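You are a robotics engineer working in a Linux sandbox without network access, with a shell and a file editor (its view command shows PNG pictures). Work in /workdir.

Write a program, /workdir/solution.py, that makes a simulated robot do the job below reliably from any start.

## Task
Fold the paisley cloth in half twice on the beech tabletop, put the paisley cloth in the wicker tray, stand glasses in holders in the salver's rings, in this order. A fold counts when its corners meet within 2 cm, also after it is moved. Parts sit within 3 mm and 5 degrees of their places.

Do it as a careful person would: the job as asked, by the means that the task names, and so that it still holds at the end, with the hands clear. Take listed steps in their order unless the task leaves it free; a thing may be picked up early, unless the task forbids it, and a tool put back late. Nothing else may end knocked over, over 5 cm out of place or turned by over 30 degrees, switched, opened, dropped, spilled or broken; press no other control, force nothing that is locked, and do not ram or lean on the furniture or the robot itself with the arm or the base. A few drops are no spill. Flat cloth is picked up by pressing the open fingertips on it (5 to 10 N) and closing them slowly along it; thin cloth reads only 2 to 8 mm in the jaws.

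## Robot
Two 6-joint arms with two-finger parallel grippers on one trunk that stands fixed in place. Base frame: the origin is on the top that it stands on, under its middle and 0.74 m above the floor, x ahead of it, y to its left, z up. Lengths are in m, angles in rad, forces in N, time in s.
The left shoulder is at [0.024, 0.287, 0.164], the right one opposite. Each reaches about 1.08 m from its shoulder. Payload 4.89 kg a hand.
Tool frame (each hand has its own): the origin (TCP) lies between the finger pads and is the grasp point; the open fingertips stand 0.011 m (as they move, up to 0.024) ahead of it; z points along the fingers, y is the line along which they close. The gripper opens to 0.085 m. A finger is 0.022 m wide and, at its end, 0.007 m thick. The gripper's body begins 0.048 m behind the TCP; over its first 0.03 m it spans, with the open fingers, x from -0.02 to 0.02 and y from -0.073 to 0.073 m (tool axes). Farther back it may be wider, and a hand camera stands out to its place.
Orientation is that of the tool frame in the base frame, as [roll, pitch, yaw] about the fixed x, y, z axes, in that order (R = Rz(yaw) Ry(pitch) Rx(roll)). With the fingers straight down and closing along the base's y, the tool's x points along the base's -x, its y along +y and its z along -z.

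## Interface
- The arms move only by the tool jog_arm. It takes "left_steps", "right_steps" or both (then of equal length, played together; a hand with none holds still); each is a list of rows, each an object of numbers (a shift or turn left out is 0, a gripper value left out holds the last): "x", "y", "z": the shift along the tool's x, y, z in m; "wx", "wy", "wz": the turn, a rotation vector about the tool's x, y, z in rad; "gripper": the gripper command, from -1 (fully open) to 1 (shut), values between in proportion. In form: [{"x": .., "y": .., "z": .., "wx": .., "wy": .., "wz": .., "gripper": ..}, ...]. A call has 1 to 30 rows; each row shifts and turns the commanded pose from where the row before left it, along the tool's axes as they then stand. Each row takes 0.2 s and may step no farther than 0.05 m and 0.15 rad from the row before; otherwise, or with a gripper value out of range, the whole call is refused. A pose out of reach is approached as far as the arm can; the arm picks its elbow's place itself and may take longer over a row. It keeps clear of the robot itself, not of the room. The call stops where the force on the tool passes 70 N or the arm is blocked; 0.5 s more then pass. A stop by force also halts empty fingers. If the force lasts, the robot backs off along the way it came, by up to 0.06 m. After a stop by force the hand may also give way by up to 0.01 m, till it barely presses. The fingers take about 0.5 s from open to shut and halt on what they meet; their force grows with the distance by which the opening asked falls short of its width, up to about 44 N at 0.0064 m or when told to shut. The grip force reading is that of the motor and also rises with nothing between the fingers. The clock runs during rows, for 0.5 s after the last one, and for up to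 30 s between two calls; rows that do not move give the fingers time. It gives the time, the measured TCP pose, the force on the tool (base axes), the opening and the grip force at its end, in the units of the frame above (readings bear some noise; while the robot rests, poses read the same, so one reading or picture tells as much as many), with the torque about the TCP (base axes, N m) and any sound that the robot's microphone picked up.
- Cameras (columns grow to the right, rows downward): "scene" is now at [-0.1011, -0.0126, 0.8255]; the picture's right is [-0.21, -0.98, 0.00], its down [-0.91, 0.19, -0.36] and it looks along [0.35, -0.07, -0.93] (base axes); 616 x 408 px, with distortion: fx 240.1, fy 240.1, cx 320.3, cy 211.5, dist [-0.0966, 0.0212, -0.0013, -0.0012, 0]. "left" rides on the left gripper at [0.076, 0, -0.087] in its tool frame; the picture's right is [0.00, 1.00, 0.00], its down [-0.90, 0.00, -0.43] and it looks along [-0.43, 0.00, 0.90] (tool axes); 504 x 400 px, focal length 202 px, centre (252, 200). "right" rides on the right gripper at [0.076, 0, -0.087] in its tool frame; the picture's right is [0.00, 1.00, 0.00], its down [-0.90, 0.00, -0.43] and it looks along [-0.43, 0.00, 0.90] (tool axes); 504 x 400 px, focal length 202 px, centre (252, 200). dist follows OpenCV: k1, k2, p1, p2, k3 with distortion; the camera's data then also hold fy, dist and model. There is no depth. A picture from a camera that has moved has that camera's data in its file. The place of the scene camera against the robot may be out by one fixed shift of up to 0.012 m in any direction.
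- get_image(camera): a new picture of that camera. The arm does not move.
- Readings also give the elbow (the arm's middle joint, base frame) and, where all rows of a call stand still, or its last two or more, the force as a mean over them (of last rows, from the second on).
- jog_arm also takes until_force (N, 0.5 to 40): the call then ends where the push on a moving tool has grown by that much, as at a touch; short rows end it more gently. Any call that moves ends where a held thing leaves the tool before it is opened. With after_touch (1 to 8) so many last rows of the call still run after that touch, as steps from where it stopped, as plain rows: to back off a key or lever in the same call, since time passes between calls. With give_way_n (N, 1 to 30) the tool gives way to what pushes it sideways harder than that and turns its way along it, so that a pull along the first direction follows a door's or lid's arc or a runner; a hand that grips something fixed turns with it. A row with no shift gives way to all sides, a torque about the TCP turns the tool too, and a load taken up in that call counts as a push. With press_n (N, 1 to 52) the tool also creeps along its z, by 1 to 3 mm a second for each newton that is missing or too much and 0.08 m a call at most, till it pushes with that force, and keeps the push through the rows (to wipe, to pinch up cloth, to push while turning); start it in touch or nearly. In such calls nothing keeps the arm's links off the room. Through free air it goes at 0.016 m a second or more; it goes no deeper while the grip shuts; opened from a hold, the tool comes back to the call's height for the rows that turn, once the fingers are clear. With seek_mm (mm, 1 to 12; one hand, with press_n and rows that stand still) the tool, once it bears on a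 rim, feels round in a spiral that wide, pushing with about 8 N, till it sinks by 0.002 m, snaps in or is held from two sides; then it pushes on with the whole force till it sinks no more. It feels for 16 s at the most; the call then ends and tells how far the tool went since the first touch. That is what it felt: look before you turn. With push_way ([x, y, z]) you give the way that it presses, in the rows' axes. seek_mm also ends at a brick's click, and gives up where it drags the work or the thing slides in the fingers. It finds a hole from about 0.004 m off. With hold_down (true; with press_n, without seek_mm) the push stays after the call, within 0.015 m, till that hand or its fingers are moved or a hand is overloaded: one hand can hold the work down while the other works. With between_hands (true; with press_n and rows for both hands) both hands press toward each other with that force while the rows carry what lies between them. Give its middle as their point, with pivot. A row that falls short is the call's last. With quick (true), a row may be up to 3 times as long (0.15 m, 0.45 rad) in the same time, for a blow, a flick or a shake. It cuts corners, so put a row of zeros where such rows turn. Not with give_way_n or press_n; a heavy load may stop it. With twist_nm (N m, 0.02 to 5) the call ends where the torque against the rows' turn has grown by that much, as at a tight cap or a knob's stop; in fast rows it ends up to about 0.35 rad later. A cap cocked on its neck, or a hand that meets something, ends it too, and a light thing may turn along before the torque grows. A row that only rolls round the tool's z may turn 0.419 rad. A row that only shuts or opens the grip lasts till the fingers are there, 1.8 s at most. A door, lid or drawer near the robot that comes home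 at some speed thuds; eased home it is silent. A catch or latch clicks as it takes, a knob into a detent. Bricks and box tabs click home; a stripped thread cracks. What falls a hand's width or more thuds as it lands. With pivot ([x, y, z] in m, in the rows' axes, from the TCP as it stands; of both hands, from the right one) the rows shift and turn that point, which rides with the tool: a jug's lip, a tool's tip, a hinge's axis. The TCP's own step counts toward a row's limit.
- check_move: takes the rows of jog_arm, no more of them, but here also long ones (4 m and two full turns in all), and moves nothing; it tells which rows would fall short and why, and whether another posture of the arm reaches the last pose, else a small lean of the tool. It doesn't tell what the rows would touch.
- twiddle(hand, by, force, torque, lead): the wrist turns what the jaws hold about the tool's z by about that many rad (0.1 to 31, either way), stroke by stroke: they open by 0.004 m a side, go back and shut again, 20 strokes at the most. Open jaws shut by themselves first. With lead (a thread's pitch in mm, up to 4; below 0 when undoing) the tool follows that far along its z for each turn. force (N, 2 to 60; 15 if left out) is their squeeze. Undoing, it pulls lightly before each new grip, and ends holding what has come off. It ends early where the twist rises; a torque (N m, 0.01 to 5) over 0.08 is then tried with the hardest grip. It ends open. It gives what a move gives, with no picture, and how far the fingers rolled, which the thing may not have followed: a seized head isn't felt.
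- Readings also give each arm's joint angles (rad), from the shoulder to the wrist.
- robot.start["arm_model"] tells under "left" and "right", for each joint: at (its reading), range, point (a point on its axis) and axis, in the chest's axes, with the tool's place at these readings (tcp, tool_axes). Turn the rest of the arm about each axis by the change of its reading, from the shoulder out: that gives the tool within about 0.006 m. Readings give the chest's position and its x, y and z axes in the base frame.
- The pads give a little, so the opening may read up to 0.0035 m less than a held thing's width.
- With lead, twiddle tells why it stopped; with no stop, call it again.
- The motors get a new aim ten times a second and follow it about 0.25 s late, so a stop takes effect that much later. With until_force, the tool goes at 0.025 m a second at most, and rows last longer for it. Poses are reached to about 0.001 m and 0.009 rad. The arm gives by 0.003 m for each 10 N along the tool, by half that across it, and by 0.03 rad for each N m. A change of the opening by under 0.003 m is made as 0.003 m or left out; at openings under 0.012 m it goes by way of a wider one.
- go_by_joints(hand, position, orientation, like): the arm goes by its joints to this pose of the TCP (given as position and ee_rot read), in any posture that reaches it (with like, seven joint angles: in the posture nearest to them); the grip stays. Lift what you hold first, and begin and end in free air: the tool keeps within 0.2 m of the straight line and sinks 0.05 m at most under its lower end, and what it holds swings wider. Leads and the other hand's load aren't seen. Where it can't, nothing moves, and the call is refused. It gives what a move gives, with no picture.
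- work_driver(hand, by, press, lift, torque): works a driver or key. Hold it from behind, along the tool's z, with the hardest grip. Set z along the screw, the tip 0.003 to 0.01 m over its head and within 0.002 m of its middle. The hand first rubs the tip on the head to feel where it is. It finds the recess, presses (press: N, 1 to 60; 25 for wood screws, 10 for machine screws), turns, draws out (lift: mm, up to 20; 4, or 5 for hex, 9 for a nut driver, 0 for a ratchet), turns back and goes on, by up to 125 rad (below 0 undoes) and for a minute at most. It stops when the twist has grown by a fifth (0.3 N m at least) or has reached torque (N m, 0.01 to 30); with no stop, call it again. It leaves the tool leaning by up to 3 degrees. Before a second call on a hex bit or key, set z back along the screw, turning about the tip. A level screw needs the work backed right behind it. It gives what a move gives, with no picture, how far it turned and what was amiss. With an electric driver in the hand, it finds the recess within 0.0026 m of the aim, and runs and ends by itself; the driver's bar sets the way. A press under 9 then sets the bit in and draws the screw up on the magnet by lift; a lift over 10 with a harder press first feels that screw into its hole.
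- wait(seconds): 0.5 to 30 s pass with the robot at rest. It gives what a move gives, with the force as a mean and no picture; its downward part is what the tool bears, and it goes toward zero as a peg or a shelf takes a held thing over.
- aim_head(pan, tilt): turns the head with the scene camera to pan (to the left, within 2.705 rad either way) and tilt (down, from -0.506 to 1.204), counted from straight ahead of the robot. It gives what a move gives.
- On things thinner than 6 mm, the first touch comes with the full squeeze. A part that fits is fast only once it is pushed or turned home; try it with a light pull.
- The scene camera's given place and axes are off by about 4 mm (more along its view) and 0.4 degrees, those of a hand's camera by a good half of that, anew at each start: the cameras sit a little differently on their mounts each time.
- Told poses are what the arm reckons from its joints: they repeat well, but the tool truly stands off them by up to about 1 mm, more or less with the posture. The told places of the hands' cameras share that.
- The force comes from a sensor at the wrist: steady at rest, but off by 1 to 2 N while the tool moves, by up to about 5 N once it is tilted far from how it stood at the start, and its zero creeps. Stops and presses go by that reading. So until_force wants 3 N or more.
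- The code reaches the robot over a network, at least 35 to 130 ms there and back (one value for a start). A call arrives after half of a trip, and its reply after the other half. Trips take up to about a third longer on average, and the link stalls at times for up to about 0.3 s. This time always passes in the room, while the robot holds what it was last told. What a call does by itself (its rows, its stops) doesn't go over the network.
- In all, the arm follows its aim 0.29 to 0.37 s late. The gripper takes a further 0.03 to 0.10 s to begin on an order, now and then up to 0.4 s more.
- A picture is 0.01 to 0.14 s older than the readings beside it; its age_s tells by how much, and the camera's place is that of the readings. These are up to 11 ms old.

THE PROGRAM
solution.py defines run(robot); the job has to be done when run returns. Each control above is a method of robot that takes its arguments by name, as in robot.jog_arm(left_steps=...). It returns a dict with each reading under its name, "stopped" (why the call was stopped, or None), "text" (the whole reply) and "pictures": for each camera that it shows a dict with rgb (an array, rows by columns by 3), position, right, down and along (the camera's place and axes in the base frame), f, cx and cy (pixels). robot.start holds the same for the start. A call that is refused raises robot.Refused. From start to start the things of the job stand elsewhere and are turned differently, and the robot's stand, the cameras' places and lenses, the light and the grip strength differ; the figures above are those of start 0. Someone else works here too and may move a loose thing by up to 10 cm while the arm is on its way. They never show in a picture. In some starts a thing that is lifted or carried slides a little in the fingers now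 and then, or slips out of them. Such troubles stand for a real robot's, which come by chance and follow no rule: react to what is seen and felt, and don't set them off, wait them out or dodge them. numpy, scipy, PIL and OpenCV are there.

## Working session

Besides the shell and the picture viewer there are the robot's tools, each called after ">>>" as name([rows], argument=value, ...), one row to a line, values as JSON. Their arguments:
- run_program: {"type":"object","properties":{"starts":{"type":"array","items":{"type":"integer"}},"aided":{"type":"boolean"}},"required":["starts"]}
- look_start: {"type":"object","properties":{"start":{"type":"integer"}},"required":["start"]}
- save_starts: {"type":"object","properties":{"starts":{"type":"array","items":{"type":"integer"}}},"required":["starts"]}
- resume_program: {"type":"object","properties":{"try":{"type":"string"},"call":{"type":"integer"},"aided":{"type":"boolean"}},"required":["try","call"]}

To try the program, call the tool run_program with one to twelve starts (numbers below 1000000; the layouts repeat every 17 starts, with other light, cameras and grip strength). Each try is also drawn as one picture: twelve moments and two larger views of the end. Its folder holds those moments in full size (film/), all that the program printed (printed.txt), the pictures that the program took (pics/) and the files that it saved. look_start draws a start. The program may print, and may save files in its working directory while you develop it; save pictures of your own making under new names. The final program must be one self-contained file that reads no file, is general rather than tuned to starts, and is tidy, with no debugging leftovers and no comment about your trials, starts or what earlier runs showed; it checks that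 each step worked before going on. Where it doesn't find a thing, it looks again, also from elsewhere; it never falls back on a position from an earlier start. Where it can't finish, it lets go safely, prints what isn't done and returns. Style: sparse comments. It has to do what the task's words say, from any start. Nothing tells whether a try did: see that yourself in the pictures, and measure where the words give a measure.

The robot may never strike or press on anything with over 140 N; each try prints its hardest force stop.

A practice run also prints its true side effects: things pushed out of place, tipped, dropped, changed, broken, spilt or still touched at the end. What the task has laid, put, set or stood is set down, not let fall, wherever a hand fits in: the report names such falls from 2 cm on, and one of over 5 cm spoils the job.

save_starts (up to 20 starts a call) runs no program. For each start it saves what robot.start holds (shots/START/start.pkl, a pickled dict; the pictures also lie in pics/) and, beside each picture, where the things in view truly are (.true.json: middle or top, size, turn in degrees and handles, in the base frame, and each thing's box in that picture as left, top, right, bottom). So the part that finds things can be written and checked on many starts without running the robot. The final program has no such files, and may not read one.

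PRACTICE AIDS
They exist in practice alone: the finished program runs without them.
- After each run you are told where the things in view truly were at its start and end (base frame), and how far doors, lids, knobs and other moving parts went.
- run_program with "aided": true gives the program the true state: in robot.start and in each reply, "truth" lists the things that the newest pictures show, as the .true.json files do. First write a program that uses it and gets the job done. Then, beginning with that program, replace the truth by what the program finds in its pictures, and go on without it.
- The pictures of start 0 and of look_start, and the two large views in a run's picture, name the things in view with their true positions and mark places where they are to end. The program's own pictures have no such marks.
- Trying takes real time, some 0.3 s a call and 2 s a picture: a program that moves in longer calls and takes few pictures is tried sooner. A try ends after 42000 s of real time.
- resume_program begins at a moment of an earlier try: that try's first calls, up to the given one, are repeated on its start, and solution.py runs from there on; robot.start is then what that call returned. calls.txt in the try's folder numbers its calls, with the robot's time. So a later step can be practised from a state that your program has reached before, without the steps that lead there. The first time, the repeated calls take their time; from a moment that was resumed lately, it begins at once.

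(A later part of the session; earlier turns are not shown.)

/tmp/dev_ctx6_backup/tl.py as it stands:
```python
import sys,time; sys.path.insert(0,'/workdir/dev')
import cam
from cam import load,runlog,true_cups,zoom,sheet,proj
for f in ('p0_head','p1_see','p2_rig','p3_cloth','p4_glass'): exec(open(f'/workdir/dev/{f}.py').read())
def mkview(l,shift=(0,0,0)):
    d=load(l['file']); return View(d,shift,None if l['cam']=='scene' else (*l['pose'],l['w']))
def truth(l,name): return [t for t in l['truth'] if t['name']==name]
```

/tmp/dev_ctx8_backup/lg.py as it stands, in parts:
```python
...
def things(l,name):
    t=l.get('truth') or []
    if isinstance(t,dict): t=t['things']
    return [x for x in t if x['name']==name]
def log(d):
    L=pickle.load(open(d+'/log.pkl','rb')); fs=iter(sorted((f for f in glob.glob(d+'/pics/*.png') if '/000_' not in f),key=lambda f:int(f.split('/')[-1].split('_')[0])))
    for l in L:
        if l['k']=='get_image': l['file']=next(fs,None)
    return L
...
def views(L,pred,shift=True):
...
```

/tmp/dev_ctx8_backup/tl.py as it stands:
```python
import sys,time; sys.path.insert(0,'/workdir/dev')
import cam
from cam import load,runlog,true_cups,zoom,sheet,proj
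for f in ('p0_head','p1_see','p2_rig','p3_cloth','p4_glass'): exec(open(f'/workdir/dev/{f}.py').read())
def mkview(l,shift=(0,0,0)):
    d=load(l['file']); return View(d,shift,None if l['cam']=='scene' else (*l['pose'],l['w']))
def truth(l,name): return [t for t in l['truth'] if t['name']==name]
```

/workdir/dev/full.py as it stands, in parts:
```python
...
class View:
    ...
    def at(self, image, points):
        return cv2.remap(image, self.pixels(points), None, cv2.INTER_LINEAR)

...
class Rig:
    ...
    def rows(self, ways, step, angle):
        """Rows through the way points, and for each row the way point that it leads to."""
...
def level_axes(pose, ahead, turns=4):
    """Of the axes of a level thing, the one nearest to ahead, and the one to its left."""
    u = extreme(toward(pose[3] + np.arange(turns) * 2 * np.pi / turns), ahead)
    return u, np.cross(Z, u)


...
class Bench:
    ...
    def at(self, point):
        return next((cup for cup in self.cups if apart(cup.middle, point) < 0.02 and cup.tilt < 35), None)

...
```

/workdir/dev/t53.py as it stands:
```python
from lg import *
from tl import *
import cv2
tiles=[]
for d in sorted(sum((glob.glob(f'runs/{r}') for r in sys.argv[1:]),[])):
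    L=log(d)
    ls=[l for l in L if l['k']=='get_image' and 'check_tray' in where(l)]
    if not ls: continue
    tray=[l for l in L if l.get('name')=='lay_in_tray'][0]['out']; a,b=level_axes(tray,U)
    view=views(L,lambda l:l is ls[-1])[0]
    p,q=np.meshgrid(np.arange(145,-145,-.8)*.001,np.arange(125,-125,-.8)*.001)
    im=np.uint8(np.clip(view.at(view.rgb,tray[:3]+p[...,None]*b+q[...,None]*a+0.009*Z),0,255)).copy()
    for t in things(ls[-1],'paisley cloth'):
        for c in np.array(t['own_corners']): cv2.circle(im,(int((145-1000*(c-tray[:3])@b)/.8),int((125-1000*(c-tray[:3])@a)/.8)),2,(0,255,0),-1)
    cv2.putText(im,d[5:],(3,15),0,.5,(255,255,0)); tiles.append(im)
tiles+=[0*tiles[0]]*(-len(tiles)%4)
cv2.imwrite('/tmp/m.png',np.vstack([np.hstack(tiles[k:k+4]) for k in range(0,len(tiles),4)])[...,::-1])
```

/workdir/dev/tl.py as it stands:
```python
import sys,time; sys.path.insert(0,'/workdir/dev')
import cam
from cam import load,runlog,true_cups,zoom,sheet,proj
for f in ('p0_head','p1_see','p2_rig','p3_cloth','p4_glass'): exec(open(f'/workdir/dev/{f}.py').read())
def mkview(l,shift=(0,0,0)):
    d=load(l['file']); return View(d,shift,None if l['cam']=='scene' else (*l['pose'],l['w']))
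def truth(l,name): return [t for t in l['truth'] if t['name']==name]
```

>>> run_program(starts=[102,103,104,105,106,107,108,109,111,115,116,117], aided=true)

```text
start 102: the program ran to its end; ended at 377 s after 250 calls; force stops 0; side effects: none; picture: runs/025_start102/film.png
truly, at the start (base frame, m): paisley cloth middle [0.388, 0.091, 0.001], its own corners [[0.428, -0.165, 0.001], [0.637, 0.052, 0.001], [0.351, 0.336, 0.001], [0.142, 0.119, 0.001]], 100% lying open; beech tabletop top [0.177, 0.106, 0.0], turned -45.0 degrees; bread tray top [0.656, 0.267, 0.005], turned 47.0 degrees; tea salver middle [0.263, -0.265, 0.006], turned 44.0 degrees; silver glass holder middle [0.097, -0.203, 0.029], turned 45.0 degrees; ruby glass middle [0.032, -0.138, 0.047], turned 45.0 degrees; silver glass holder middle [0.15, -0.15, 0.029], turned 45.0 degrees; ruby glass middle [0.085, -0.085, 0.047], turned 45.0 degrees; silver glass holder middle [0.246, -0.069, 0.027], turned -135.0 degrees; ruby glass middle [0.138, -0.032, 0.047], turned 45.0 degrees; wicker tray middle [0.656, 0.267, 0.018], turned 47.0 degrees
truly, at the end (base frame, m): paisley cloth middle [0.661, 0.268, 0.009], its own corners [[0.686, 0.148, 0.006], [0.682, 0.153, 0.011], [0.683, 0.154, 0.006], [0.677, 0.155, 0.007]], 27% lying open; beech tabletop top [0.177, 0.106, 0.0], turned -45.0 degrees; bread tray top [0.656, 0.267, 0.005], turned 47.0 degrees; tea salver middle [0.263, -0.265, 0.006], turned 44.0 degrees; silver glass holder middle [0.097, -0.203, 0.029], turned 45.0 degrees; ruby glass middle [0.032, -0.138, 0.047], turned 45.0 degrees; silver glass holder middle [0.15, -0.15, 0.029], turned 45.0 degrees; ruby glass middle [0.085, -0.085, 0.047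], turned 45.0 degrees; silver glass holder middle [0.246, -0.069, 0.027], turned -135.0 degrees; ruby glass middle [0.138, -0.032, 0.047], turned 45.0 degrees; wicker tray middle [0.656, 0.267, 0.018], turned 47.0 degrees
0 stayed True calls 250 checks 77 t 377.3

start 103: the program ran to its end; ended at 357 s after 249 calls; force stops 0; side effects: none; picture: runs/025_start103/film.png
truly, at the start (base frame, m): paisley cloth middle [0.345, 0.059, 0.001], its own corners [[0.366, -0.199, 0.001], [0.59, 0.003, 0.001], [0.324, 0.305, 0.001], [0.1, 0.103, 0.001]], 100% lying open; beech tabletop top [0.141, 0.071, 0.0], turned -45.0 degrees; bread tray top [0.581, 0.25, 0.005], turned 45.0 degrees; tea salver middle [0.235, -0.285, 0.006], turned 44.0 degrees; silver glass holder middle [0.061, -0.232, 0.029], turned 42.0 degrees; ruby glass middle [-0.001, -0.164, 0.047], turned 42.0 degrees; silver glass holder middle [0.117, -0.181, 0.029], turned 42.0 degrees; ruby glass middle [0.054, -0.113, 0.047], turned 42.0 degrees; silver glass holder middle [0.172, -0.131, 0.029], turned 42.0 degrees; ruby glass middle [0.136, -0.037, 0.047], turned 133.0 degrees; wicker tray middle [0.581, 0.25, 0.018], turned 45.0 degrees
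truly, at the end (base frame, m): paisley cloth middle [0.579, 0.25, 0.011], its own corners [[0.586, 0.124, 0.008], [0.582, 0.132, 0.015], [0.585, 0.136, 0.006], [0.582, 0.137, 0.008]], 27% lying open; beech tabletop top [0.141, 0.071, 0.0], turned -45.0 degrees; bread tray top [0.581, 0.25, 0.005], turned 45.0 degrees; tea salver middle [0.235, -0.285, 0.006], turned 44.0 degrees; silver glass holder middle [0.061, -0.232, 0.029], turned 42.0 degrees; ruby glass middle [-0.001, -0.164, 0.047], turned 42.0 degrees; silver glass holder middle [0.117, -0.181, 0.029], turned 42.0 degrees; ruby glass middle [0.054, -0.113, 0.047], turned 42.0 degrees; silver glass holder middle [0.172, -0.131, 0.029], turned 42.0 degrees; ruby glass middle [0.136, -0.037, 0.047], turned 133.0 degrees; wicker tray middle [0.581, 0.25, 0.018], turned 45.0 degrees
1 stayed True calls 249 checks 76 t 356.7

start 104: the program ran to its end; ended at 357 s after 246 calls; force stops 0; side effects: none; picture: runs/025_start104/film.png
truly, at the start (base frame, m): paisley cloth middle [0.317, 0.037, 0.001], its own corners [[0.354, -0.219, 0.001], [0.565, -0.005, 0.001], [0.282, 0.282, 0.001], [0.07, 0.067, 0.001]], 100% lying open; beech tabletop top [0.141, 0.071, 0.0], turned -45.0 degrees; bread tray top [0.607, 0.226, 0.005], turned 53.0 degrees; tea salver middle [0.211, -0.3, 0.006], turned 44.0 degrees; silver glass holder middle [0.062, -0.239, 0.029], turned 45.0 degrees; ruby glass middle [-0.003, -0.173, 0.047], turned 45.0 degrees; silver glass holder middle [0.115, -0.186, 0.029], turned 45.0 degrees; ruby glass middle [0.05, -0.12, 0.047], turned 45.0 degrees; silver glass holder middle [0.168, -0.133, 0.029], turned 45.0 degrees; ruby glass middle [0.103, -0.067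, 0.047], turned 45.0 degrees; wicker tray middle [0.607, 0.226, 0.018], turned 53.0 degrees
truly, at the end (base frame, m): paisley cloth middle [0.619, 0.222, 0.012], its own corners [[0.637, 0.105, 0.01], [0.631, 0.111, 0.015], [0.666, 0.119, 0.006], [0.636, 0.112, 0.01]], 26% lying open; beech tabletop top [0.141, 0.071, 0.0], turned -45.0 degrees; bread tray top [0.607, 0.226, 0.005], turned 53.0 degrees; tea salver middle [0.211, -0.3, 0.006], turned 44.0 degrees; silver glass holder middle [0.062, -0.239, 0.029], turned 45.0 degrees; ruby glass middle [-0.003, -0.173, 0.047], turned 45.0 degrees; silver glass holder middle [0.115, -0.186, 0.029], turned 45.0 degrees; ruby glass middle [0.05, -0.12, 0.047], turned 45.0 degrees; silver glass holder middle [0.168, -0.133, 0.029], turned 45.0 degrees; ruby glass middle [0.103, -0.067, 0.047], turned 45.0 degrees; wicker tray middle [0.607, 0.226, 0.018], turned 53.0 degrees
2 stayed True calls 246 checks 76 t 357.3

start 105: the program ran to its end; ended at 362 s after 260 calls; force stops 0; side effects: none; picture: runs/025_start105/film.png
truly, at the start (base frame, m): paisley cloth middle [0.398, 0.133, 0.001], its own corners [[0.413, -0.125, 0.001], [0.642, 0.071, 0.001], [0.383, 0.38, 0.001], [0.154, 0.183, 0.001]], 100% lying open; beech tabletop top [0.212, 0.141, 0.0], turned -45.0 degrees; bread tray top [0.66, 0.312, 0.005], turned 33.0 degrees; tea salver middle [0.282, -0.232, 0.006], turned 46.0 degrees; silver glass holder middle [0.138, -0.156, 0.029], turned 42.0 degrees; ruby glass middle [0.076, -0.087, 0.047], turned 42.0 degrees; silver glass holder middle [0.194, -0.106, 0.029], turned 42.0 degrees; ruby glass middle [0.132, -0.037, 0.047], turned 42.0 degrees; silver glass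 holder middle [0.25, -0.056, 0.029], turned 42.0 degrees; ruby glass middle [0.188, 0.013, 0.047], turned 42.0 degrees; wicker tray middle [0.66, 0.312, 0.018], turned 33.0 degrees
truly, at the end (base frame, m): paisley cloth middle [0.66, 0.31, 0.012], its own corners [[0.649, 0.191, 0.009], [0.647, 0.199, 0.011], [0.658, 0.191, 0.006], [0.651, 0.195, 0.007]], 27% lying open; beech tabletop top [0.212, 0.141, 0.0], turned -45.0 degrees; bread tray top [0.66, 0.312, 0.005], turned 33.0 degrees; tea salver middle [0.282, -0.232, 0.006], turned 46.0 degrees; silver glass holder middle [0.138, -0.156, 0.029], turned 42.0 degrees; ruby glass middle [0.076, -0.087, 0.047], turned 42.0 degrees; silver glass holder middle [0.194, -0.106, 0.029], turned 42.0 degrees; ruby glass middle [0.132, -0.037, 0.047], turned 42.0 degrees; silver glass holder middle [0.25, -0.056, 0.029], turned 42.0 degrees; ruby glass middle [0.188, 0.013, 0.047], turned 42.0 degrees; wicker tray middle [0.66, 0.312, 0.018], turned 33.0 degrees
3 stayed True calls 260 checks 90 t 362.3

start 106: the program ran to its end; ended at 371 s after 267 calls; force stops 0; side effects: none; picture: runs/025_start106/film.png
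truly, at the start (base frame, m): paisley cloth middle [0.328, 0.078, 0.001], its own corners [[0.35, -0.18, 0.001], [0.574, 0.022, 0.001], [0.308, 0.324, 0.001], [0.084, 0.122, 0.001]], 100% lying open; beech tabletop top [0.141, 0.071, 0.0], turned -45.0 degrees; bread tray top [0.594, 0.212, 0.005], turned 43.0 degrees; tea salver middle [0.217, -0.307, 0.006], turned 43.0 degrees; silver glass holder middle [0.062, -0.239, 0.029], turned 45.0 degrees; ruby glass middle [-0.004, -0.173, 0.047], turned 45.0 degrees; silver glass holder middle [0.115, -0.186, 0.029], turned 45.0 degrees; ruby glass middle [0.049, -0.12, 0.047], turned 45.0 degrees; silver glass holder middle [0.168, -0.133, 0.029], turned 45.0 degrees; ruby glass middle [0.103, -0.067, 0.047], turned 45.0 degrees; wicker tray middle [0.594, 0.212, 0.018], turned 43.0 degrees
truly, at the end (base frame, m): paisley cloth middle [0.597, 0.206, 0.01], its own corners [[0.605, 0.084, 0.009], [0.602, 0.088, 0.016], [0.606, 0.09, 0.006], [0.606, 0.093, 0.008]], 27% lying open; beech tabletop top [0.141, 0.071, 0.0], turned -45.0 degrees; bread tray top [0.594, 0.212, 0.005], turned 43.0 degrees; tea salver middle [0.217, -0.307, 0.006], turned 43.0 degrees; silver glass holder middle [0.062, -0.239, 0.029], turned 45.0 degrees; ruby glass middle [-0.004, -0.173, 0.047], turned 45.0 degrees; silver glass holder middle [0.115, -0.186, 0.029], turned 45.0 degrees; ruby glass middle [0.049, -0.12, 0.047], turned 45.0 degrees; silver glass holder middle [0.168, -0.133, 0.029], turned 45.0 degrees; ruby glass middle [0.103, -0.067, 0.047], turned 45.0 degrees; wicker tray middle [0.594, 0.212, 0.018], turned 43.0 degrees
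4 stayed True calls 267 checks 94 t 371.3

start 107: the program ran to its end; ended at 376 s after 250 calls; force stops 0; side effects: none; picture: runs/025_start107/film.png
truly, at the start (base frame, m): paisley cloth middle [0.353, 0.098, 0.001], its own corners [[0.414, -0.153, 0.001], [0.604, 0.081, 0.001], [0.295, 0.339, 0.001], [0.105, 0.105, 0.001]], 100% lying open; beech tabletop top [0.177, 0.106, 0.0], turned -45.0 degrees; bread tray top [0.633, 0.243, 0.005], turned 44.0 degrees; tea salver middle [0.255, -0.26, 0.006], turned 42.0 degrees; silver glass holder middle [0.097, -0.203, 0.029], turned 45.0 degrees; ruby glass middle [0.032, -0.138, 0.047], turned 45.0 degrees; silver glass holder middle [0.15, -0.15, 0.029], turned 45.0 degrees; ruby glass middle [0.085, -0.085, 0.047], turned 45.0 degrees; silver glass holder middle [0.203, -0.097, 0.029], turned 45.0 degrees; ruby glass middle [0.138, -0.032, 0.047], turned 45.0 degrees; wicker tray middle [0.633, 0.243, 0.018], turned 44.0 degrees
truly, at the end (base frame, m): paisley cloth middle [0.627, 0.239, 0.011], its own corners [[0.649, 0.118, 0.009], [0.646, 0.127, 0.011], [0.654, 0.121, 0.006], [0.647, 0.125, 0.007]], 27% lying open; beech tabletop top [0.177, 0.106, 0.0], turned -45.0 degrees; bread tray top [0.633, 0.243, 0.005], turned 44.0 degrees; tea salver middle [0.255, -0.26, 0.006], turned 42.0 degrees; silver glass holder middle [0.097, -0.203, 0.029], turned 45.0 degrees; ruby glass middle [0.032, -0.138, 0.047], turned 45.0 degrees; silver glass holder middle [0.15, -0.15, 0.029], turned 45.0 degrees; ruby glass middle [0.085, -0.085, 0.047], turned 45.0 degrees; silver glass holder middle [0.203, -0.097, 0.029], turned 45.0 degrees; ruby glass middle [0.138, -0.032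, 0.047], turned 45.0 degrees; wicker tray middle [0.633, 0.243, 0.018], turned 44.0 degrees
5 stayed True calls 250 checks 79 t 375.7

start 108: the program ran to its end; ended at 371 s after 251 calls; force stops 0; side effects: none; picture: runs/025_start108/film.png
truly, at the start (base frame, m): paisley cloth middle [0.325, 0.076, 0.001], its own corners [[0.377, -0.178, 0.001], [0.575, 0.05, 0.001], [0.274, 0.318, 0.001], [0.077, 0.09, 0.001]], 100% lying open; beech tabletop top [0.141, 0.071, 0.0], turned -45.0 degrees; bread tray top [0.599, 0.249, 0.005], turned 44.0 degrees; tea salver middle [0.243, -0.269, 0.006], turned 49.0 degrees; silver glass holder middle [0.062, -0.239, 0.029], turned 45.0 degrees; ruby glass middle [-0.003, -0.173, 0.047], turned 45.0 degrees; silver glass holder middle [0.115, -0.186, 0.029], turned 45.0 degrees; ruby glass middle [0.05, -0.12, 0.047], turned 45.0 degrees; silver glass holder middle [0.168, -0.133, 0.029], turned 45.0 degrees; ruby glass middle [0.103, -0.067, 0.047], turned 45.0 degrees; wicker tray middle [0.599, 0.249, 0.018], turned 44.0 degrees
truly, at the end (base frame, m): paisley cloth middle [0.6, 0.255, 0.013], its own corners [[0.607, 0.135, 0.008], [0.604, 0.141, 0.011], [0.613, 0.137, 0.006], [0.607, 0.141, 0.007]], 26% lying open; beech tabletop top [0.141, 0.071, 0.0], turned -45.0 degrees; bread tray top [0.599, 0.249, 0.005], turned 44.0 degrees; tea salver middle [0.243, -0.269, 0.006], turned 49.0 degrees; silver glass holder middle [0.062, -0.239, 0.029], turned 45.0 degrees; ruby glass middle [-0.003, -0.173, 0.047], turned 45.0 degrees; silver glass holder middle [0.115, -0.186, 0.029], turned 45.0 degrees; ruby glass middle [0.05, -0.12, 0.047], turned 45.0 degrees; silver glass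 holder middle [0.168, -0.133, 0.029], turned 45.0 degrees; ruby glass middle [0.103, -0.067, 0.047], turned 45.0 degrees; wicker tray middle [0.599, 0.249, 0.018], turned 44.0 degrees
6 stayed True calls 251 checks 79 t 371.0

start 109: the program ran to its end; ended at 387 s after 296 calls; force stops 0; side effects: none; picture: runs/025_start109/film.png
truly, at the start (base frame, m): paisley cloth middle [0.331, 0.088, 0.001], its own corners [[0.379, -0.167, 0.001], [0.581, 0.058, 0.001], [0.285, 0.331, 0.001], [0.083, 0.107, 0.001]], 100% lying open; beech tabletop top [0.141, 0.071, 0.0], turned -45.0 degrees; bread tray top [0.584, 0.254, 0.005], turned 35.0 degrees; tea salver middle [0.205, -0.276, 0.006], turned 45.0 degrees; silver glass holder middle [0.062, -0.239, 0.029], turned 45.0 degrees; ruby glass middle [-0.003, -0.173, 0.047], turned 45.0 degrees; silver glass holder middle [0.115, -0.186, 0.029], turned 45.0 degrees; ruby glass middle [0.05, -0.12, 0.047], turned 45.0 degrees; silver glass holder middle [0.168, -0.133, 0.029], turned 45.0 degrees; ruby glass middle [0.103, -0.067, 0.047], turned 45.0 degrees; wicker tray middle [0.584, 0.254, 0.018], turned 35.0 degrees
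truly, at the end (base frame, m): paisley cloth middle [0.583, 0.25, 0.012], its own corners [[0.572, 0.128, 0.009], [0.571, 0.134, 0.011], [0.579, 0.134, 0.006], [0.575, 0.136, 0.007]], 26% lying open; beech tabletop top [0.141, 0.071, 0.0], turned -45.0 degrees; bread tray top [0.584, 0.254, 0.005], turned 35.0 degrees; tea salver middle [0.205, -0.276, 0.006], turned 45.0 degrees; silver glass holder middle [0.062, -0.239, 0.029], turned 45.0 degrees; ruby glass middle [-0.003, -0.173, 0.047], turned 45.0 degrees; silver glass holder middle [0.115, -0.186, 0.029], turned 45.0 degrees; ruby glass middle [0.05, -0.12, 0.047], turned 45.0 degrees; silver glass holder middle [0.168, -0.133, 0.029], turned 45.0 degrees; ruby glass middle [0.103, -0.067, 0.047], turned 45.0 degrees; wicker tray middle [0.584, 0.254, 0.018], turned 35.0 degrees
7 stayed True calls 296 checks 125 t 386.9

start 111: the program ran to its end; ended at 391 s after 275 calls; force stops 0; side effects: none; picture: runs/025_start111/film.png
truly, at the start (base frame, m): paisley cloth middle [0.314, 0.062, 0.001], its own corners [[0.333, -0.196, 0.006], [0.559, 0.003, 0.001], [0.297, 0.309, 0.001], [0.07, 0.109, 0.001]], 100% lying open; beech tabletop top [0.141, 0.071, 0.0], turned -45.0 degrees; bread tray top [0.599, 0.223, 0.005], turned 40.0 degrees; tea salver middle [0.239, -0.259, 0.006], turned 44.0 degrees; silver glass holder middle [0.061, -0.236, 0.029], turned 44.0 degrees; ruby glass middle [-0.004, -0.17, 0.047], turned 44.0 degrees; silver glass holder middle [0.114, -0.184, 0.029], turned 44.0 degrees; ruby glass middle [0.05, -0.118, 0.047], turned 44.0 degrees; silver glass holder middle [0.168, -0.132, 0.029], turned 44.0 degrees; ruby glass middle [0.104, -0.065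, 0.047], turned 44.0 degrees; wicker tray middle [0.599, 0.223, 0.018], turned 40.0 degrees
truly, at the end (base frame, m): paisley cloth middle [0.594, 0.219, 0.01], its own corners [[0.594, 0.099, 0.008], [0.593, 0.105, 0.012], [0.597, 0.097, 0.006], [0.601, 0.103, 0.008]], 27% lying open; beech tabletop top [0.141, 0.071, 0.0], turned -45.0 degrees; bread tray top [0.599, 0.223, 0.005], turned 40.0 degrees; tea salver middle [0.239, -0.259, 0.006], turned 44.0 degrees; silver glass holder middle [0.061, -0.236, 0.029], turned 44.0 degrees; ruby glass middle [-0.004, -0.17, 0.047], turned 44.0 degrees; silver glass holder middle [0.114, -0.184, 0.029], turned 44.0 degrees; ruby glass middle [0.05, -0.118, 0.047], turned 44.0 degrees; silver glass holder middle [0.168, -0.132, 0.029], turned 44.0 degrees; ruby glass middle [0.104, -0.065, 0.047], turned 44.0 degrees; wicker tray middle [0.599, 0.223, 0.018], turned 40.0 degrees
10 stayed True calls 275 checks 87 t 390.4

start 115: the program ran to its end; ended at 373 s after 250 calls; force stops 0; side effects: none; picture: runs/025_start115/film.png
truly, at the start (base frame, m): paisley cloth middle [0.398, 0.139, 0.001], its own corners [[0.461, -0.112, 0.001], [0.65, 0.123, 0.001], [0.338, 0.379, 0.001], [0.15, 0.144, 0.001]], 100% lying open; beech tabletop top [0.212, 0.141, 0.0], turned -45.0 degrees; bread tray top [0.668, 0.293, 0.005], turned 46.0 degrees; tea salver middle [0.28, -0.238, 0.006], turned 46.0 degrees; silver glass holder middle [0.144, -0.15, 0.029], turned 44.0 degrees; ruby glass middle [0.08, -0.083, 0.047], turned 44.0 degrees; silver glass holder middle [0.198, -0.097, 0.029], turned 44.0 degrees; ruby glass middle [0.134, -0.031, 0.047], turned 44.0 degrees; silver glass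 holder middle [0.252, -0.045, 0.029], turned 44.0 degrees; ruby glass middle [0.188, 0.021, 0.047], turned 44.0 degrees; wicker tray middle [0.668, 0.293, 0.018], turned 46.0 degrees
truly, at the end (base frame, m): paisley cloth middle [0.675, 0.289, 0.011], its own corners [[0.671, 0.168, 0.007], [0.666, 0.177, 0.01], [0.68, 0.173, 0.006], [0.675, 0.174, 0.007]], 27% lying open; beech tabletop top [0.212, 0.141, 0.0], turned -45.0 degrees; bread tray top [0.668, 0.293, 0.005], turned 46.0 degrees; tea salver middle [0.28, -0.238, 0.006], turned 46.0 degrees; silver glass holder middle [0.144, -0.15, 0.029], turned 44.0 degrees; ruby glass middle [0.08, -0.083, 0.047], turned 44.0 degrees; silver glass holder middle [0.198, -0.097, 0.029], turned 44.0 degrees; ruby glass middle [0.134, -0.031, 0.047], turned 44.0 degrees; silver glass holder middle [0.252, -0.045, 0.029], turned 44.0 degrees; ruby glass middle [0.188, 0.021, 0.047], turned 44.0 degrees; wicker tray middle [0.668, 0.293, 0.018], turned 46.0 degrees
8 stayed True calls 250 checks 79 t 373.1

start 116: the program ran to its end; ended at 319 s after 240 calls; force stops 0; side effects: none; picture: runs/025_start116/film.png
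truly, at the start (base frame, m): paisley cloth middle [0.411, 0.138, 0.001], its own corners [[0.419, -0.121, 0.001], [0.653, 0.069, 0.001], [0.403, 0.385, 0.001], [0.169, 0.195, 0.001]], 100% lying open; beech tabletop top [0.212, 0.141, 0.0], turned -45.0 degrees; bread tray top [0.696, 0.291, 0.005], turned 44.0 degrees; tea salver middle [0.291, -0.205, 0.006], turned 42.0 degrees; silver glass holder middle [0.133, -0.168, 0.029], turned 45.0 degrees; ruby glass middle [0.067, -0.103, 0.047], turned 45.0 degrees; silver glass holder middle [0.186, -0.115, 0.029], turned 45.0 degrees; ruby glass middle [0.12, -0.049, 0.047], turned 45.0 degrees; silver glass holder middle [0.239, -0.062, 0.029], turned 45.0 degrees; ruby glass middle [0.173, 0.004, 0.047], turned 45.0 degrees; wicker tray middle [0.696, 0.291, 0.018], turned 44.0 degrees
truly, at the end (base frame, m): paisley cloth middle [0.697, 0.283, 0.012], its own corners [[0.714, 0.163, 0.008], [0.712, 0.169, 0.011], [0.716, 0.172, 0.008], [0.709, 0.175, 0.008]], 26% lying open; beech tabletop top [0.212, 0.141, 0.0], turned -45.0 degrees; bread tray top [0.696, 0.291, 0.005], turned 44.0 degrees; tea salver middle [0.291, -0.205, 0.006], turned 42.0 degrees; silver glass holder middle [0.133, -0.168, 0.029], turned 45.0 degrees; ruby glass middle [0.067, -0.103, 0.047], turned 45.0 degrees; silver glass holder middle [0.186, -0.115, 0.029], turned 45.0 degrees; ruby glass middle [0.12, -0.049, 0.047], turned 45.0 degrees; silver glass holder middle [0.239, -0.062, 0.029], turned 45.0 degrees; ruby glass middle [0.173, 0.004, 0.047], turned 45.0 degrees; wicker tray middle [0.696, 0.291, 0.018], turned 44.0 degrees
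9 stayed True calls 240 checks 81 t 319.1

start 117: the program ran to its end; ended at 374 s after 260 calls; force stops 0; side effects: none; picture: runs/025_start117/film.png
truly, at the start (base frame, m): paisley cloth middle [0.405, 0.097, 0.001], its own corners [[0.428, -0.161, 0.001], [0.651, 0.042, 0.001], [0.384, 0.343, 0.001], [0.161, 0.141, 0.001]], 100% lying open; beech tabletop top [0.212, 0.141, 0.0], turned -45.0 degrees; bread tray top [0.676, 0.307, 0.005], turned 46.0 degrees; tea salver middle [0.288, -0.235, 0.006], turned 42.0 degrees; silver glass holder middle [0.133, -0.168, 0.029], turned 45.0 degrees; ruby glass middle [0.067, -0.103, 0.047], turned 45.0 degrees; silver glass holder middle [0.186, -0.115, 0.029], turned 45.0 degrees; ruby glass middle [0.12, -0.049, 0.047], turned 45.0 degrees; silver glass holder middle [0.239, -0.062, 0.029], turned 45.0 degrees; ruby glass middle [0.173, 0.004, 0.047], turned 45.0 degrees; wicker tray middle [0.676, 0.307, 0.018], turned 46.0 degrees
truly, at the end (base frame, m): paisley cloth middle [0.673, 0.3, 0.011], its own corners [[0.704, 0.181, 0.007], [0.7, 0.187, 0.01], [0.699, 0.187, 0.006], [0.696, 0.188, 0.007]], 26% lying open; beech tabletop top [0.212, 0.141, 0.0], turned -45.0 degrees; bread tray top [0.676, 0.307, 0.005], turned 46.0 degrees; tea salver middle [0.288, -0.235, 0.006], turned 42.0 degrees; silver glass holder middle [0.133, -0.168, 0.029], turned 45.0 degrees; ruby glass middle [0.067, -0.103, 0.047], turned 45.0 degrees; silver glass holder middle [0.186, -0.115, 0.029], turned 45.0 degrees; ruby glass middle [0.12, -0.049, 0.047], turned 45.0 degrees; silver glass holder middle [0.239, -0.062, 0.029], turned 45.0 degrees; ruby glass middle [0.173, 0.004,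 0.047], turned 45.0 degrees; wicker tray middle [0.676, 0.307, 0.018], turned 46.0 degrees
11 stayed True calls 260 checks 86 t 373.7
```

```bash
cd /workdir/dev; cat > a15.py <<'E'
from lg import *
from tl import *
T={}
for d in sorted(sum((glob.glob(f'runs/{r}_start*') for r in sys.argv[1:]),[])):
    L=log(d); last=None; rows={}
    for l in L:
        if 'n' in l and things(l,'paisley cloth'): last=np.array(things(l,'paisley cloth')[0]['own_corners'])
        if l['k']=='stage':
            rows.setdefault((l['v'],l['j'],l['inset']),[]).append((1000*np.linalg.norm(last[2]-last[3]),1000*np.linalg.norm(last[1]-last[0]),1000*max(np.linalg.norm(p-q) for p in last for q in last),l['lean']))
    for (v,j,ins),r in rows.items(): T.setdefault(v,[]).append((d[-3:],j,ins,np.array(r)))
for v in sorted(T):
    print('variant',v)
    for s,j,ins,r in T[v]: print('  ',s,j,ins,'c2-c3',' '.join('%2d'%x for x in r[:,0]),'  c1-c0',' '.join('%2d'%x for x in r[:,1]),' worst end %d'%r[-1,2],'lean',r[:,3].max())
E
python3 a15.py 025
```

```text
variant 0
   102 0 0.091 c2-c3 10 10 10  8  7 12 17   c1-c0 22 22 21 21 22 15 13  worst end 37 lean 0.0
   103 5 0.091 c2-c3 11 10 11 16 23  3  4   c1-c0 16 17 18 14 14 14  8  worst end 17 lean 0.0
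   104 4 0.091 c2-c3 26 29 29 34 10 25 37   c1-c0 14 13 15 13 13 10  6  worst end 42 lean 0.0
   105 3 0.091 c2-c3  4  5  5  8 11  9  2   c1-c0 10 10 11 12 11  8  8  worst end 11 lean 0.0
   106 2 0.091 c2-c3  3  3  5  8  7  4  3   c1-c0 11 10  7  7  9  8  7  worst end 14 lean 0.0
   107 1 0.091 c2-c3 28 26 22 17 11 12 13   c1-c0  8  8  7  8  9  7  6  worst end 20 lean 0.0
   108 0 0.098 c2-c3  3  2  2  4 11 11 21   c1-c0 10 10  9  8  9  5  4  worst end 25 lean 0.0
   109 5 0.098 c2-c3  7  7  7  9  7  9  7   c1-c0 10 10 10 11 11  8  7  worst end 17 lean 0.0
   111 2 0.098 c2-c3  9 10  9 11 15 13  8   c1-c0  7  7  5  5  6  5  3  worst end 11 lean 0.0
   115 4 0.098 c2-c3  3  5  4  5  5  4  3   c1-c0  8  8  9  9 10  6  6  worst end 10 lean 0.0
   116 3 0.098 c2-c3  3  3  3  3  2  4  3   c1-c0  8  8  7  7 10  7  6  worst end 15 lean 0.08
   117 1 0.098 c2-c3  9 10  9  6  6  6  4   c1-c0  8  7  8  7  7  7  6  worst end 14 lean 0.08
variant 1
   102 1 0.091 c2-c3  5  5  5  5  6  8 24   c1-c0 20 19 20 19 15  5  7  worst end 38 lean 0.08
   103 0 0.091 c2-c3 10 11 15  8  8 18 33   c1-c0 12 12 12 11 11  9  7  worst end 42 lean 0.0
   104 5 0.091 c2-c3 15 14 13 13 13 21 47   c1-c0 16 17 16 12 11 11  6  worst end 52 lean 0.0
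   105 4 0.091 c2-c3 11  8  8  4  7 10  6   c1-c0  7  7  7  9  5  4  5  worst end 14 lean 0.32
   106 3 0.091 c2-c3  4  5  5  4  2  3  3   c1-c0  6  5  6  5  5  5  5  worst end 13 lean 0.0
   107 2 0.091 c2-c3  8 10  8  9 15 28 27   c1-c0  7  6  8  7  7  7  6  worst end 30 lean 0.0
   108 1 0.098 c2-c3  4  3  2  2  2  3 21   c1-c0 12 12  9  9 10  6  4  worst end 24 lean 0.0
   109 0 0.098 c2-c3  4  4  4  4  6 10  3   c1-c0  9  9  9  9  9  8  7  worst end 15 lean 0.0
   111 3 0.098 c2-c3  8  8  8  8 10 13 13   c1-c0  9  9  8  6  5  4  3  worst end 16 lean 0.0
   115 5 0.098 c2-c3  3  3  2  4  7 15  5   c1-c0  8  8  8  8  7  5  5  worst end 12 lean 0.16
   116 4 0.098 c2-c3  1  2  2  1  8 14  9   c1-c0  8  8  9 10  7  6  6  worst end 18 lean 0.24
   117 2 0.098 c2-c3  7  8  8  5  4  4  6   c1-c0  7  7  8  7  7  6  6  worst end 14 lean 0.24
variant 2
   102 2 0.091 c2-c3  5  5  5  4  9  8 10   c1-c0 20 20 20 21 18 18 16  worst end 32 lean 0.0
   103 1 0.091 c2-c3 19 18 16 11 11 10 13   c1-c0 10 10  9  9 10 15 16  worst end 24 lean 0.0
   104 0 0.091 c2-c3 15 15 14 12  7  5 10   c1-c0  6  7  6  8  8 11 20  worst end 28 lean 0.0
   105 5 0.091 c2-c3 12 12  4  5  7  6 14   c1-c0  6  6  7  6  7  5  5  worst end 22 lean 0.16
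   106 4 0.091 c2-c3  6  4  4  5  2  4  4   c1-c0  5  6  6  5  6  7  7  worst end 14 lean 0.0
   107 3 0.091 c2-c3  7  7  9  7 11 16 23   c1-c0  7  7  7  6  8  6  6  worst end 25 lean 0.0
   108 2 0.098 c2-c3  5  5  2  2  2  5 20   c1-c0 12 11 11  9  9  7  5  worst end 23 lean 0.0
   109 1 0.098 c2-c3  5  6  5  5  3  3  3   c1-c0  9  9  9 10 10 11  9  worst end 14 lean 0.0
   111 4 0.098 c2-c3  8  8  8  8  9 14 11   c1-c0  9  9  8  6  5  6  5  worst end 13 lean 0.0
   115 0 0.098 c2-c3  5  4  3  4  2 11 15   c1-c0  6  7  6  7  8  6  7  worst end 19 lean 0.0
   116 5 0.098 c2-c3  2  2  3  2  2  5  9   c1-c0  6  7  8  8  8  7  8  worst end 18 lean 0.08
   117 3 0.098 c2-c3  6  6  6  5  5 14 14   c1-c0  6  8  8  7  7  7  7  worst end 20 lean 0.08
variant 3
   102 3 0.091 c2-c3  8  8 10 11 14  6  5   c1-c0 28 28 28 28 28 23  9  worst end 17 lean 0.0
   103 2 0.091 c2-c3  9  9  8  9 15  5  3   c1-c0 14 14 16 16 12 12 12  worst end 16 lean 0.0
   104 1 0.091 c2-c3 16 15 18 15 12 34 38   c1-c0 13 13 14 15 17  9  5  worst end 43 lean 0.0
   105 0 0.091 c2-c3  5  5  5  7  7 21 26   c1-c0 11 10 11 10 12  6  5  worst end 32 lean 0.0
   106 5 0.091 c2-c3 13 13 12 10 11  3  4   c1-c0  8  8  7  7  8  7  5  worst end 14 lean 0.0
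   107 4 0.091 c2-c3 14 13 12 12  9 11  8   c1-c0  8  7  7  8  8  6  6  worst end 15 lean 0.0
   108 3 0.098 c2-c3  3  4  5  4  8  7  3   c1-c0  8  7  8  7  8  6  5  worst end 11 lean 0.0
   109 2 0.098 c2-c3  4  4  5  4  3  6  5   c1-c0 10 11 10 10 13 10  9  worst end 16 lean 0.0
   111 5 0.098 c2-c3 12 11 11 10 13  9  8   c1-c0  6  6  6  5  5  5  4  worst end 9 lean 0.0
   115 1 0.098 c2-c3 11 10  8  8  4  4  3   c1-c0  5  5  6  6  7  6  6  worst end 11 lean 0.0
   116 0 0.098 c2-c3  2  1  2  3  1  3  2   c1-c0  8  8  7  8  9  7  6  worst end 14 lean 0.0
   117 4 0.098 c2-c3  4  3  5  4  7  7  4   c1-c0  8  8  7  7  7  7  8  worst end 15 lean 0.0
variant 4
   102 4 0.091 c2-c3  6  6  7  7  5  9  6   c1-c0 26 27 24 25 26 23 13  worst end 17 lean 0.0
   103 3 0.091 c2-c3 11 12  9  7 12  7  2   c1-c0 16 17 16 19 19 18 13  worst end 20 lean 0.0
   104 2 0.091 c2-c3 20 20 18 16 14 25 27   c1-c0 14 14 15 15 16 15 12  worst end 40 lean 0.0
   105 1 0.091 c2-c3  4  5  5  7  9 17  4   c1-c0  8  7  9 11 14 11  4  worst end 8 lean 0.0
   106 0 0.091 c2-c3 11 11 11 10 10  5  4   c1-c0  7  7  6  7  6  7  7  worst end 14 lean 0.0
   107 5 0.091 c2-c3 23 23 24 28 28 26 18   c1-c0  6  5  7  8  8  8  7  worst end 26 lean 0.0
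   108 4 0.098 c2-c3  6  5  5  4  7 16 21   c1-c0  8  8  9  8  9  9  7  worst end 26 lean 0.0
   109 3 0.098 c2-c3  7  7  7  7  7  6 13   c1-c0 10 10 10  9 12 11 10  worst end 23 lean 0.0
   111 0 0.098 c2-c3 12 12 12 12 15 16 13   c1-c0  6  6  5  6  6  5  4  worst end 17 lean 0.0
   115 2 0.098 c2-c3  4  4  5  6  7  3  3   c1-c0  6  7  7  7  9  9  7  worst end 9 lean 0.0
   116 1 0.098 c2-c3  3  3  4  4  3 11  9   c1-c0  8  9  7  8 10  8  8  worst end 19 lean 0.0
   117 5 0.098 c2-c3  8  8  8 12 16 12  5   c1-c0  8  8  7  7  6  9  9  worst end 15 lean 0.0
variant 5
   102 5 0.091 c2-c3  5  5  5  5  5  9  5   c1-c0 21 21 22 21 22 16 10  worst end 17 lean 0.0
   103 4 0.091 c2-c3 13 13 13 19 27 12  5   c1-c0 18 17 18 16 16 13 12  worst end 17 lean 0.0
   104 3 0.091 c2-c3 18 18 18 20 21 24 12   c1-c0 14 14 13 13 13 11  9  worst end 24 lean 0.0
   105 2 0.091 c2-c3  5  5  5  4  4 17  2   c1-c0  9 10 10  9 11  8 10  worst end 12 lean 0.0
   106 1 0.091 c2-c3  5  4  4  4  4  9  4   c1-c0 11 10  9 10 10  9  8  worst end 14 lean 0.0
   107 0 0.091 c2-c3 11 10 11 10  9 13  8   c1-c0  8  8  7  7  7  6  6  worst end 14 lean 0.0
   108 5 0.098 c2-c3  5  5  5  5  5 15  3   c1-c0  8  8  8  7  7  8  5  worst end 11 lean 0.0
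   109 4 0.098 c2-c3  8  8  9 10  9 12  7   c1-c0 11 11 11 11 11 10  8  worst end 16 lean 0.0
   111 1 0.098 c2-c3  7  7  8  8  7 11  8   c1-c0  5  5  5  5  5  6  5  worst end 9 lean 0.0
   115 3 0.098 c2-c3  4  6  4  4  4  6  3   c1-c0  7  8  7  7  7  7  5  worst end 10 lean 0.0
   116 2 0.098 c2-c3  3  2  2  3  3  7  3   c1-c0  8  9  8  7  7  8  6  worst end 15 lean 0.0
   117 0 0.098 c2-c3  9  9  9  9  5  8  6   c1-c0  7  6  6  7  7  6  7  worst end 13 lean 0.0
```

```bash
cd /workdir/dev; ls -ld --time-style=full-iso ../runs/025* | head -3; ls -l --time-style=full-iso ../runs/025_start102/log.pkl ../runs/025_start116/log.pkl; cat > t54.py <<'E'
from lg import *
from tl import *
import cv2
tiles=[]; V_=int(sys.argv[2])
for d in sorted(glob.glob(f'runs/{sys.argv[1]}_start*')):
    L=log(d); im=None
    for l in L:
        if l['k']=='get_image' and l['kw']['camera']=='left': im=l
        if l['k']=='trial' and l['v']==V_ and l['j']<6:
            tray=l['tray']; a,b=level_axes(tray,U); ll=im
            view=views(L,lambda x:x is ll)[0]
            p,q=np.meshgrid(np.arange(145,-145,-.9)*.001,np.arange(125,-125,-.9)*.001)
            t=np.uint8(np.clip(view.at(view.rgb,tray[:3]+p[...,None]*b+q[...,None]*a+0.012*Z),0,255)).copy()
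            cv2.putText(t,d[-3:]+' %.3f'%l['inset'],(3,15),0,.5,(255,255,0)); tiles.append(t)
tiles+=[0*tiles[0]]*(-len(tiles)%4)
cv2.imwrite('/tmp/m.png',np.vstack([np.hstack(tiles[k:k+4]) for k in range(0,len(tiles),4)])[...,::-1])
E
python3 t54.py 025 5; cp /tmp/m.png /tmp/m5.png; python3 t53.py '025*' 2>&1 | tail -1
```

```text
drwxr-xr-x 4 agent agent 4096 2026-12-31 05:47:43.507297170 +0000 ../runs/025_start102
drwxr-xr-x 4 agent agent 4096 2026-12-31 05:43:50.527307633 +0000 ../runs/025_start103
drwxr-xr-x 4 agent agent 4096 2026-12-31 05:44:06.535306914 +0000 ../runs/025_start104
-rw-r--r-- 1 agent agent 499733 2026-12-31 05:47:12.527391913 +0000 ../runs/025_start102/log.pkl
-rw-r--r-- 1 agent agent 468183 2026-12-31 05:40:58.739315348 +0000 ../runs/025_start116/log.pkl
```

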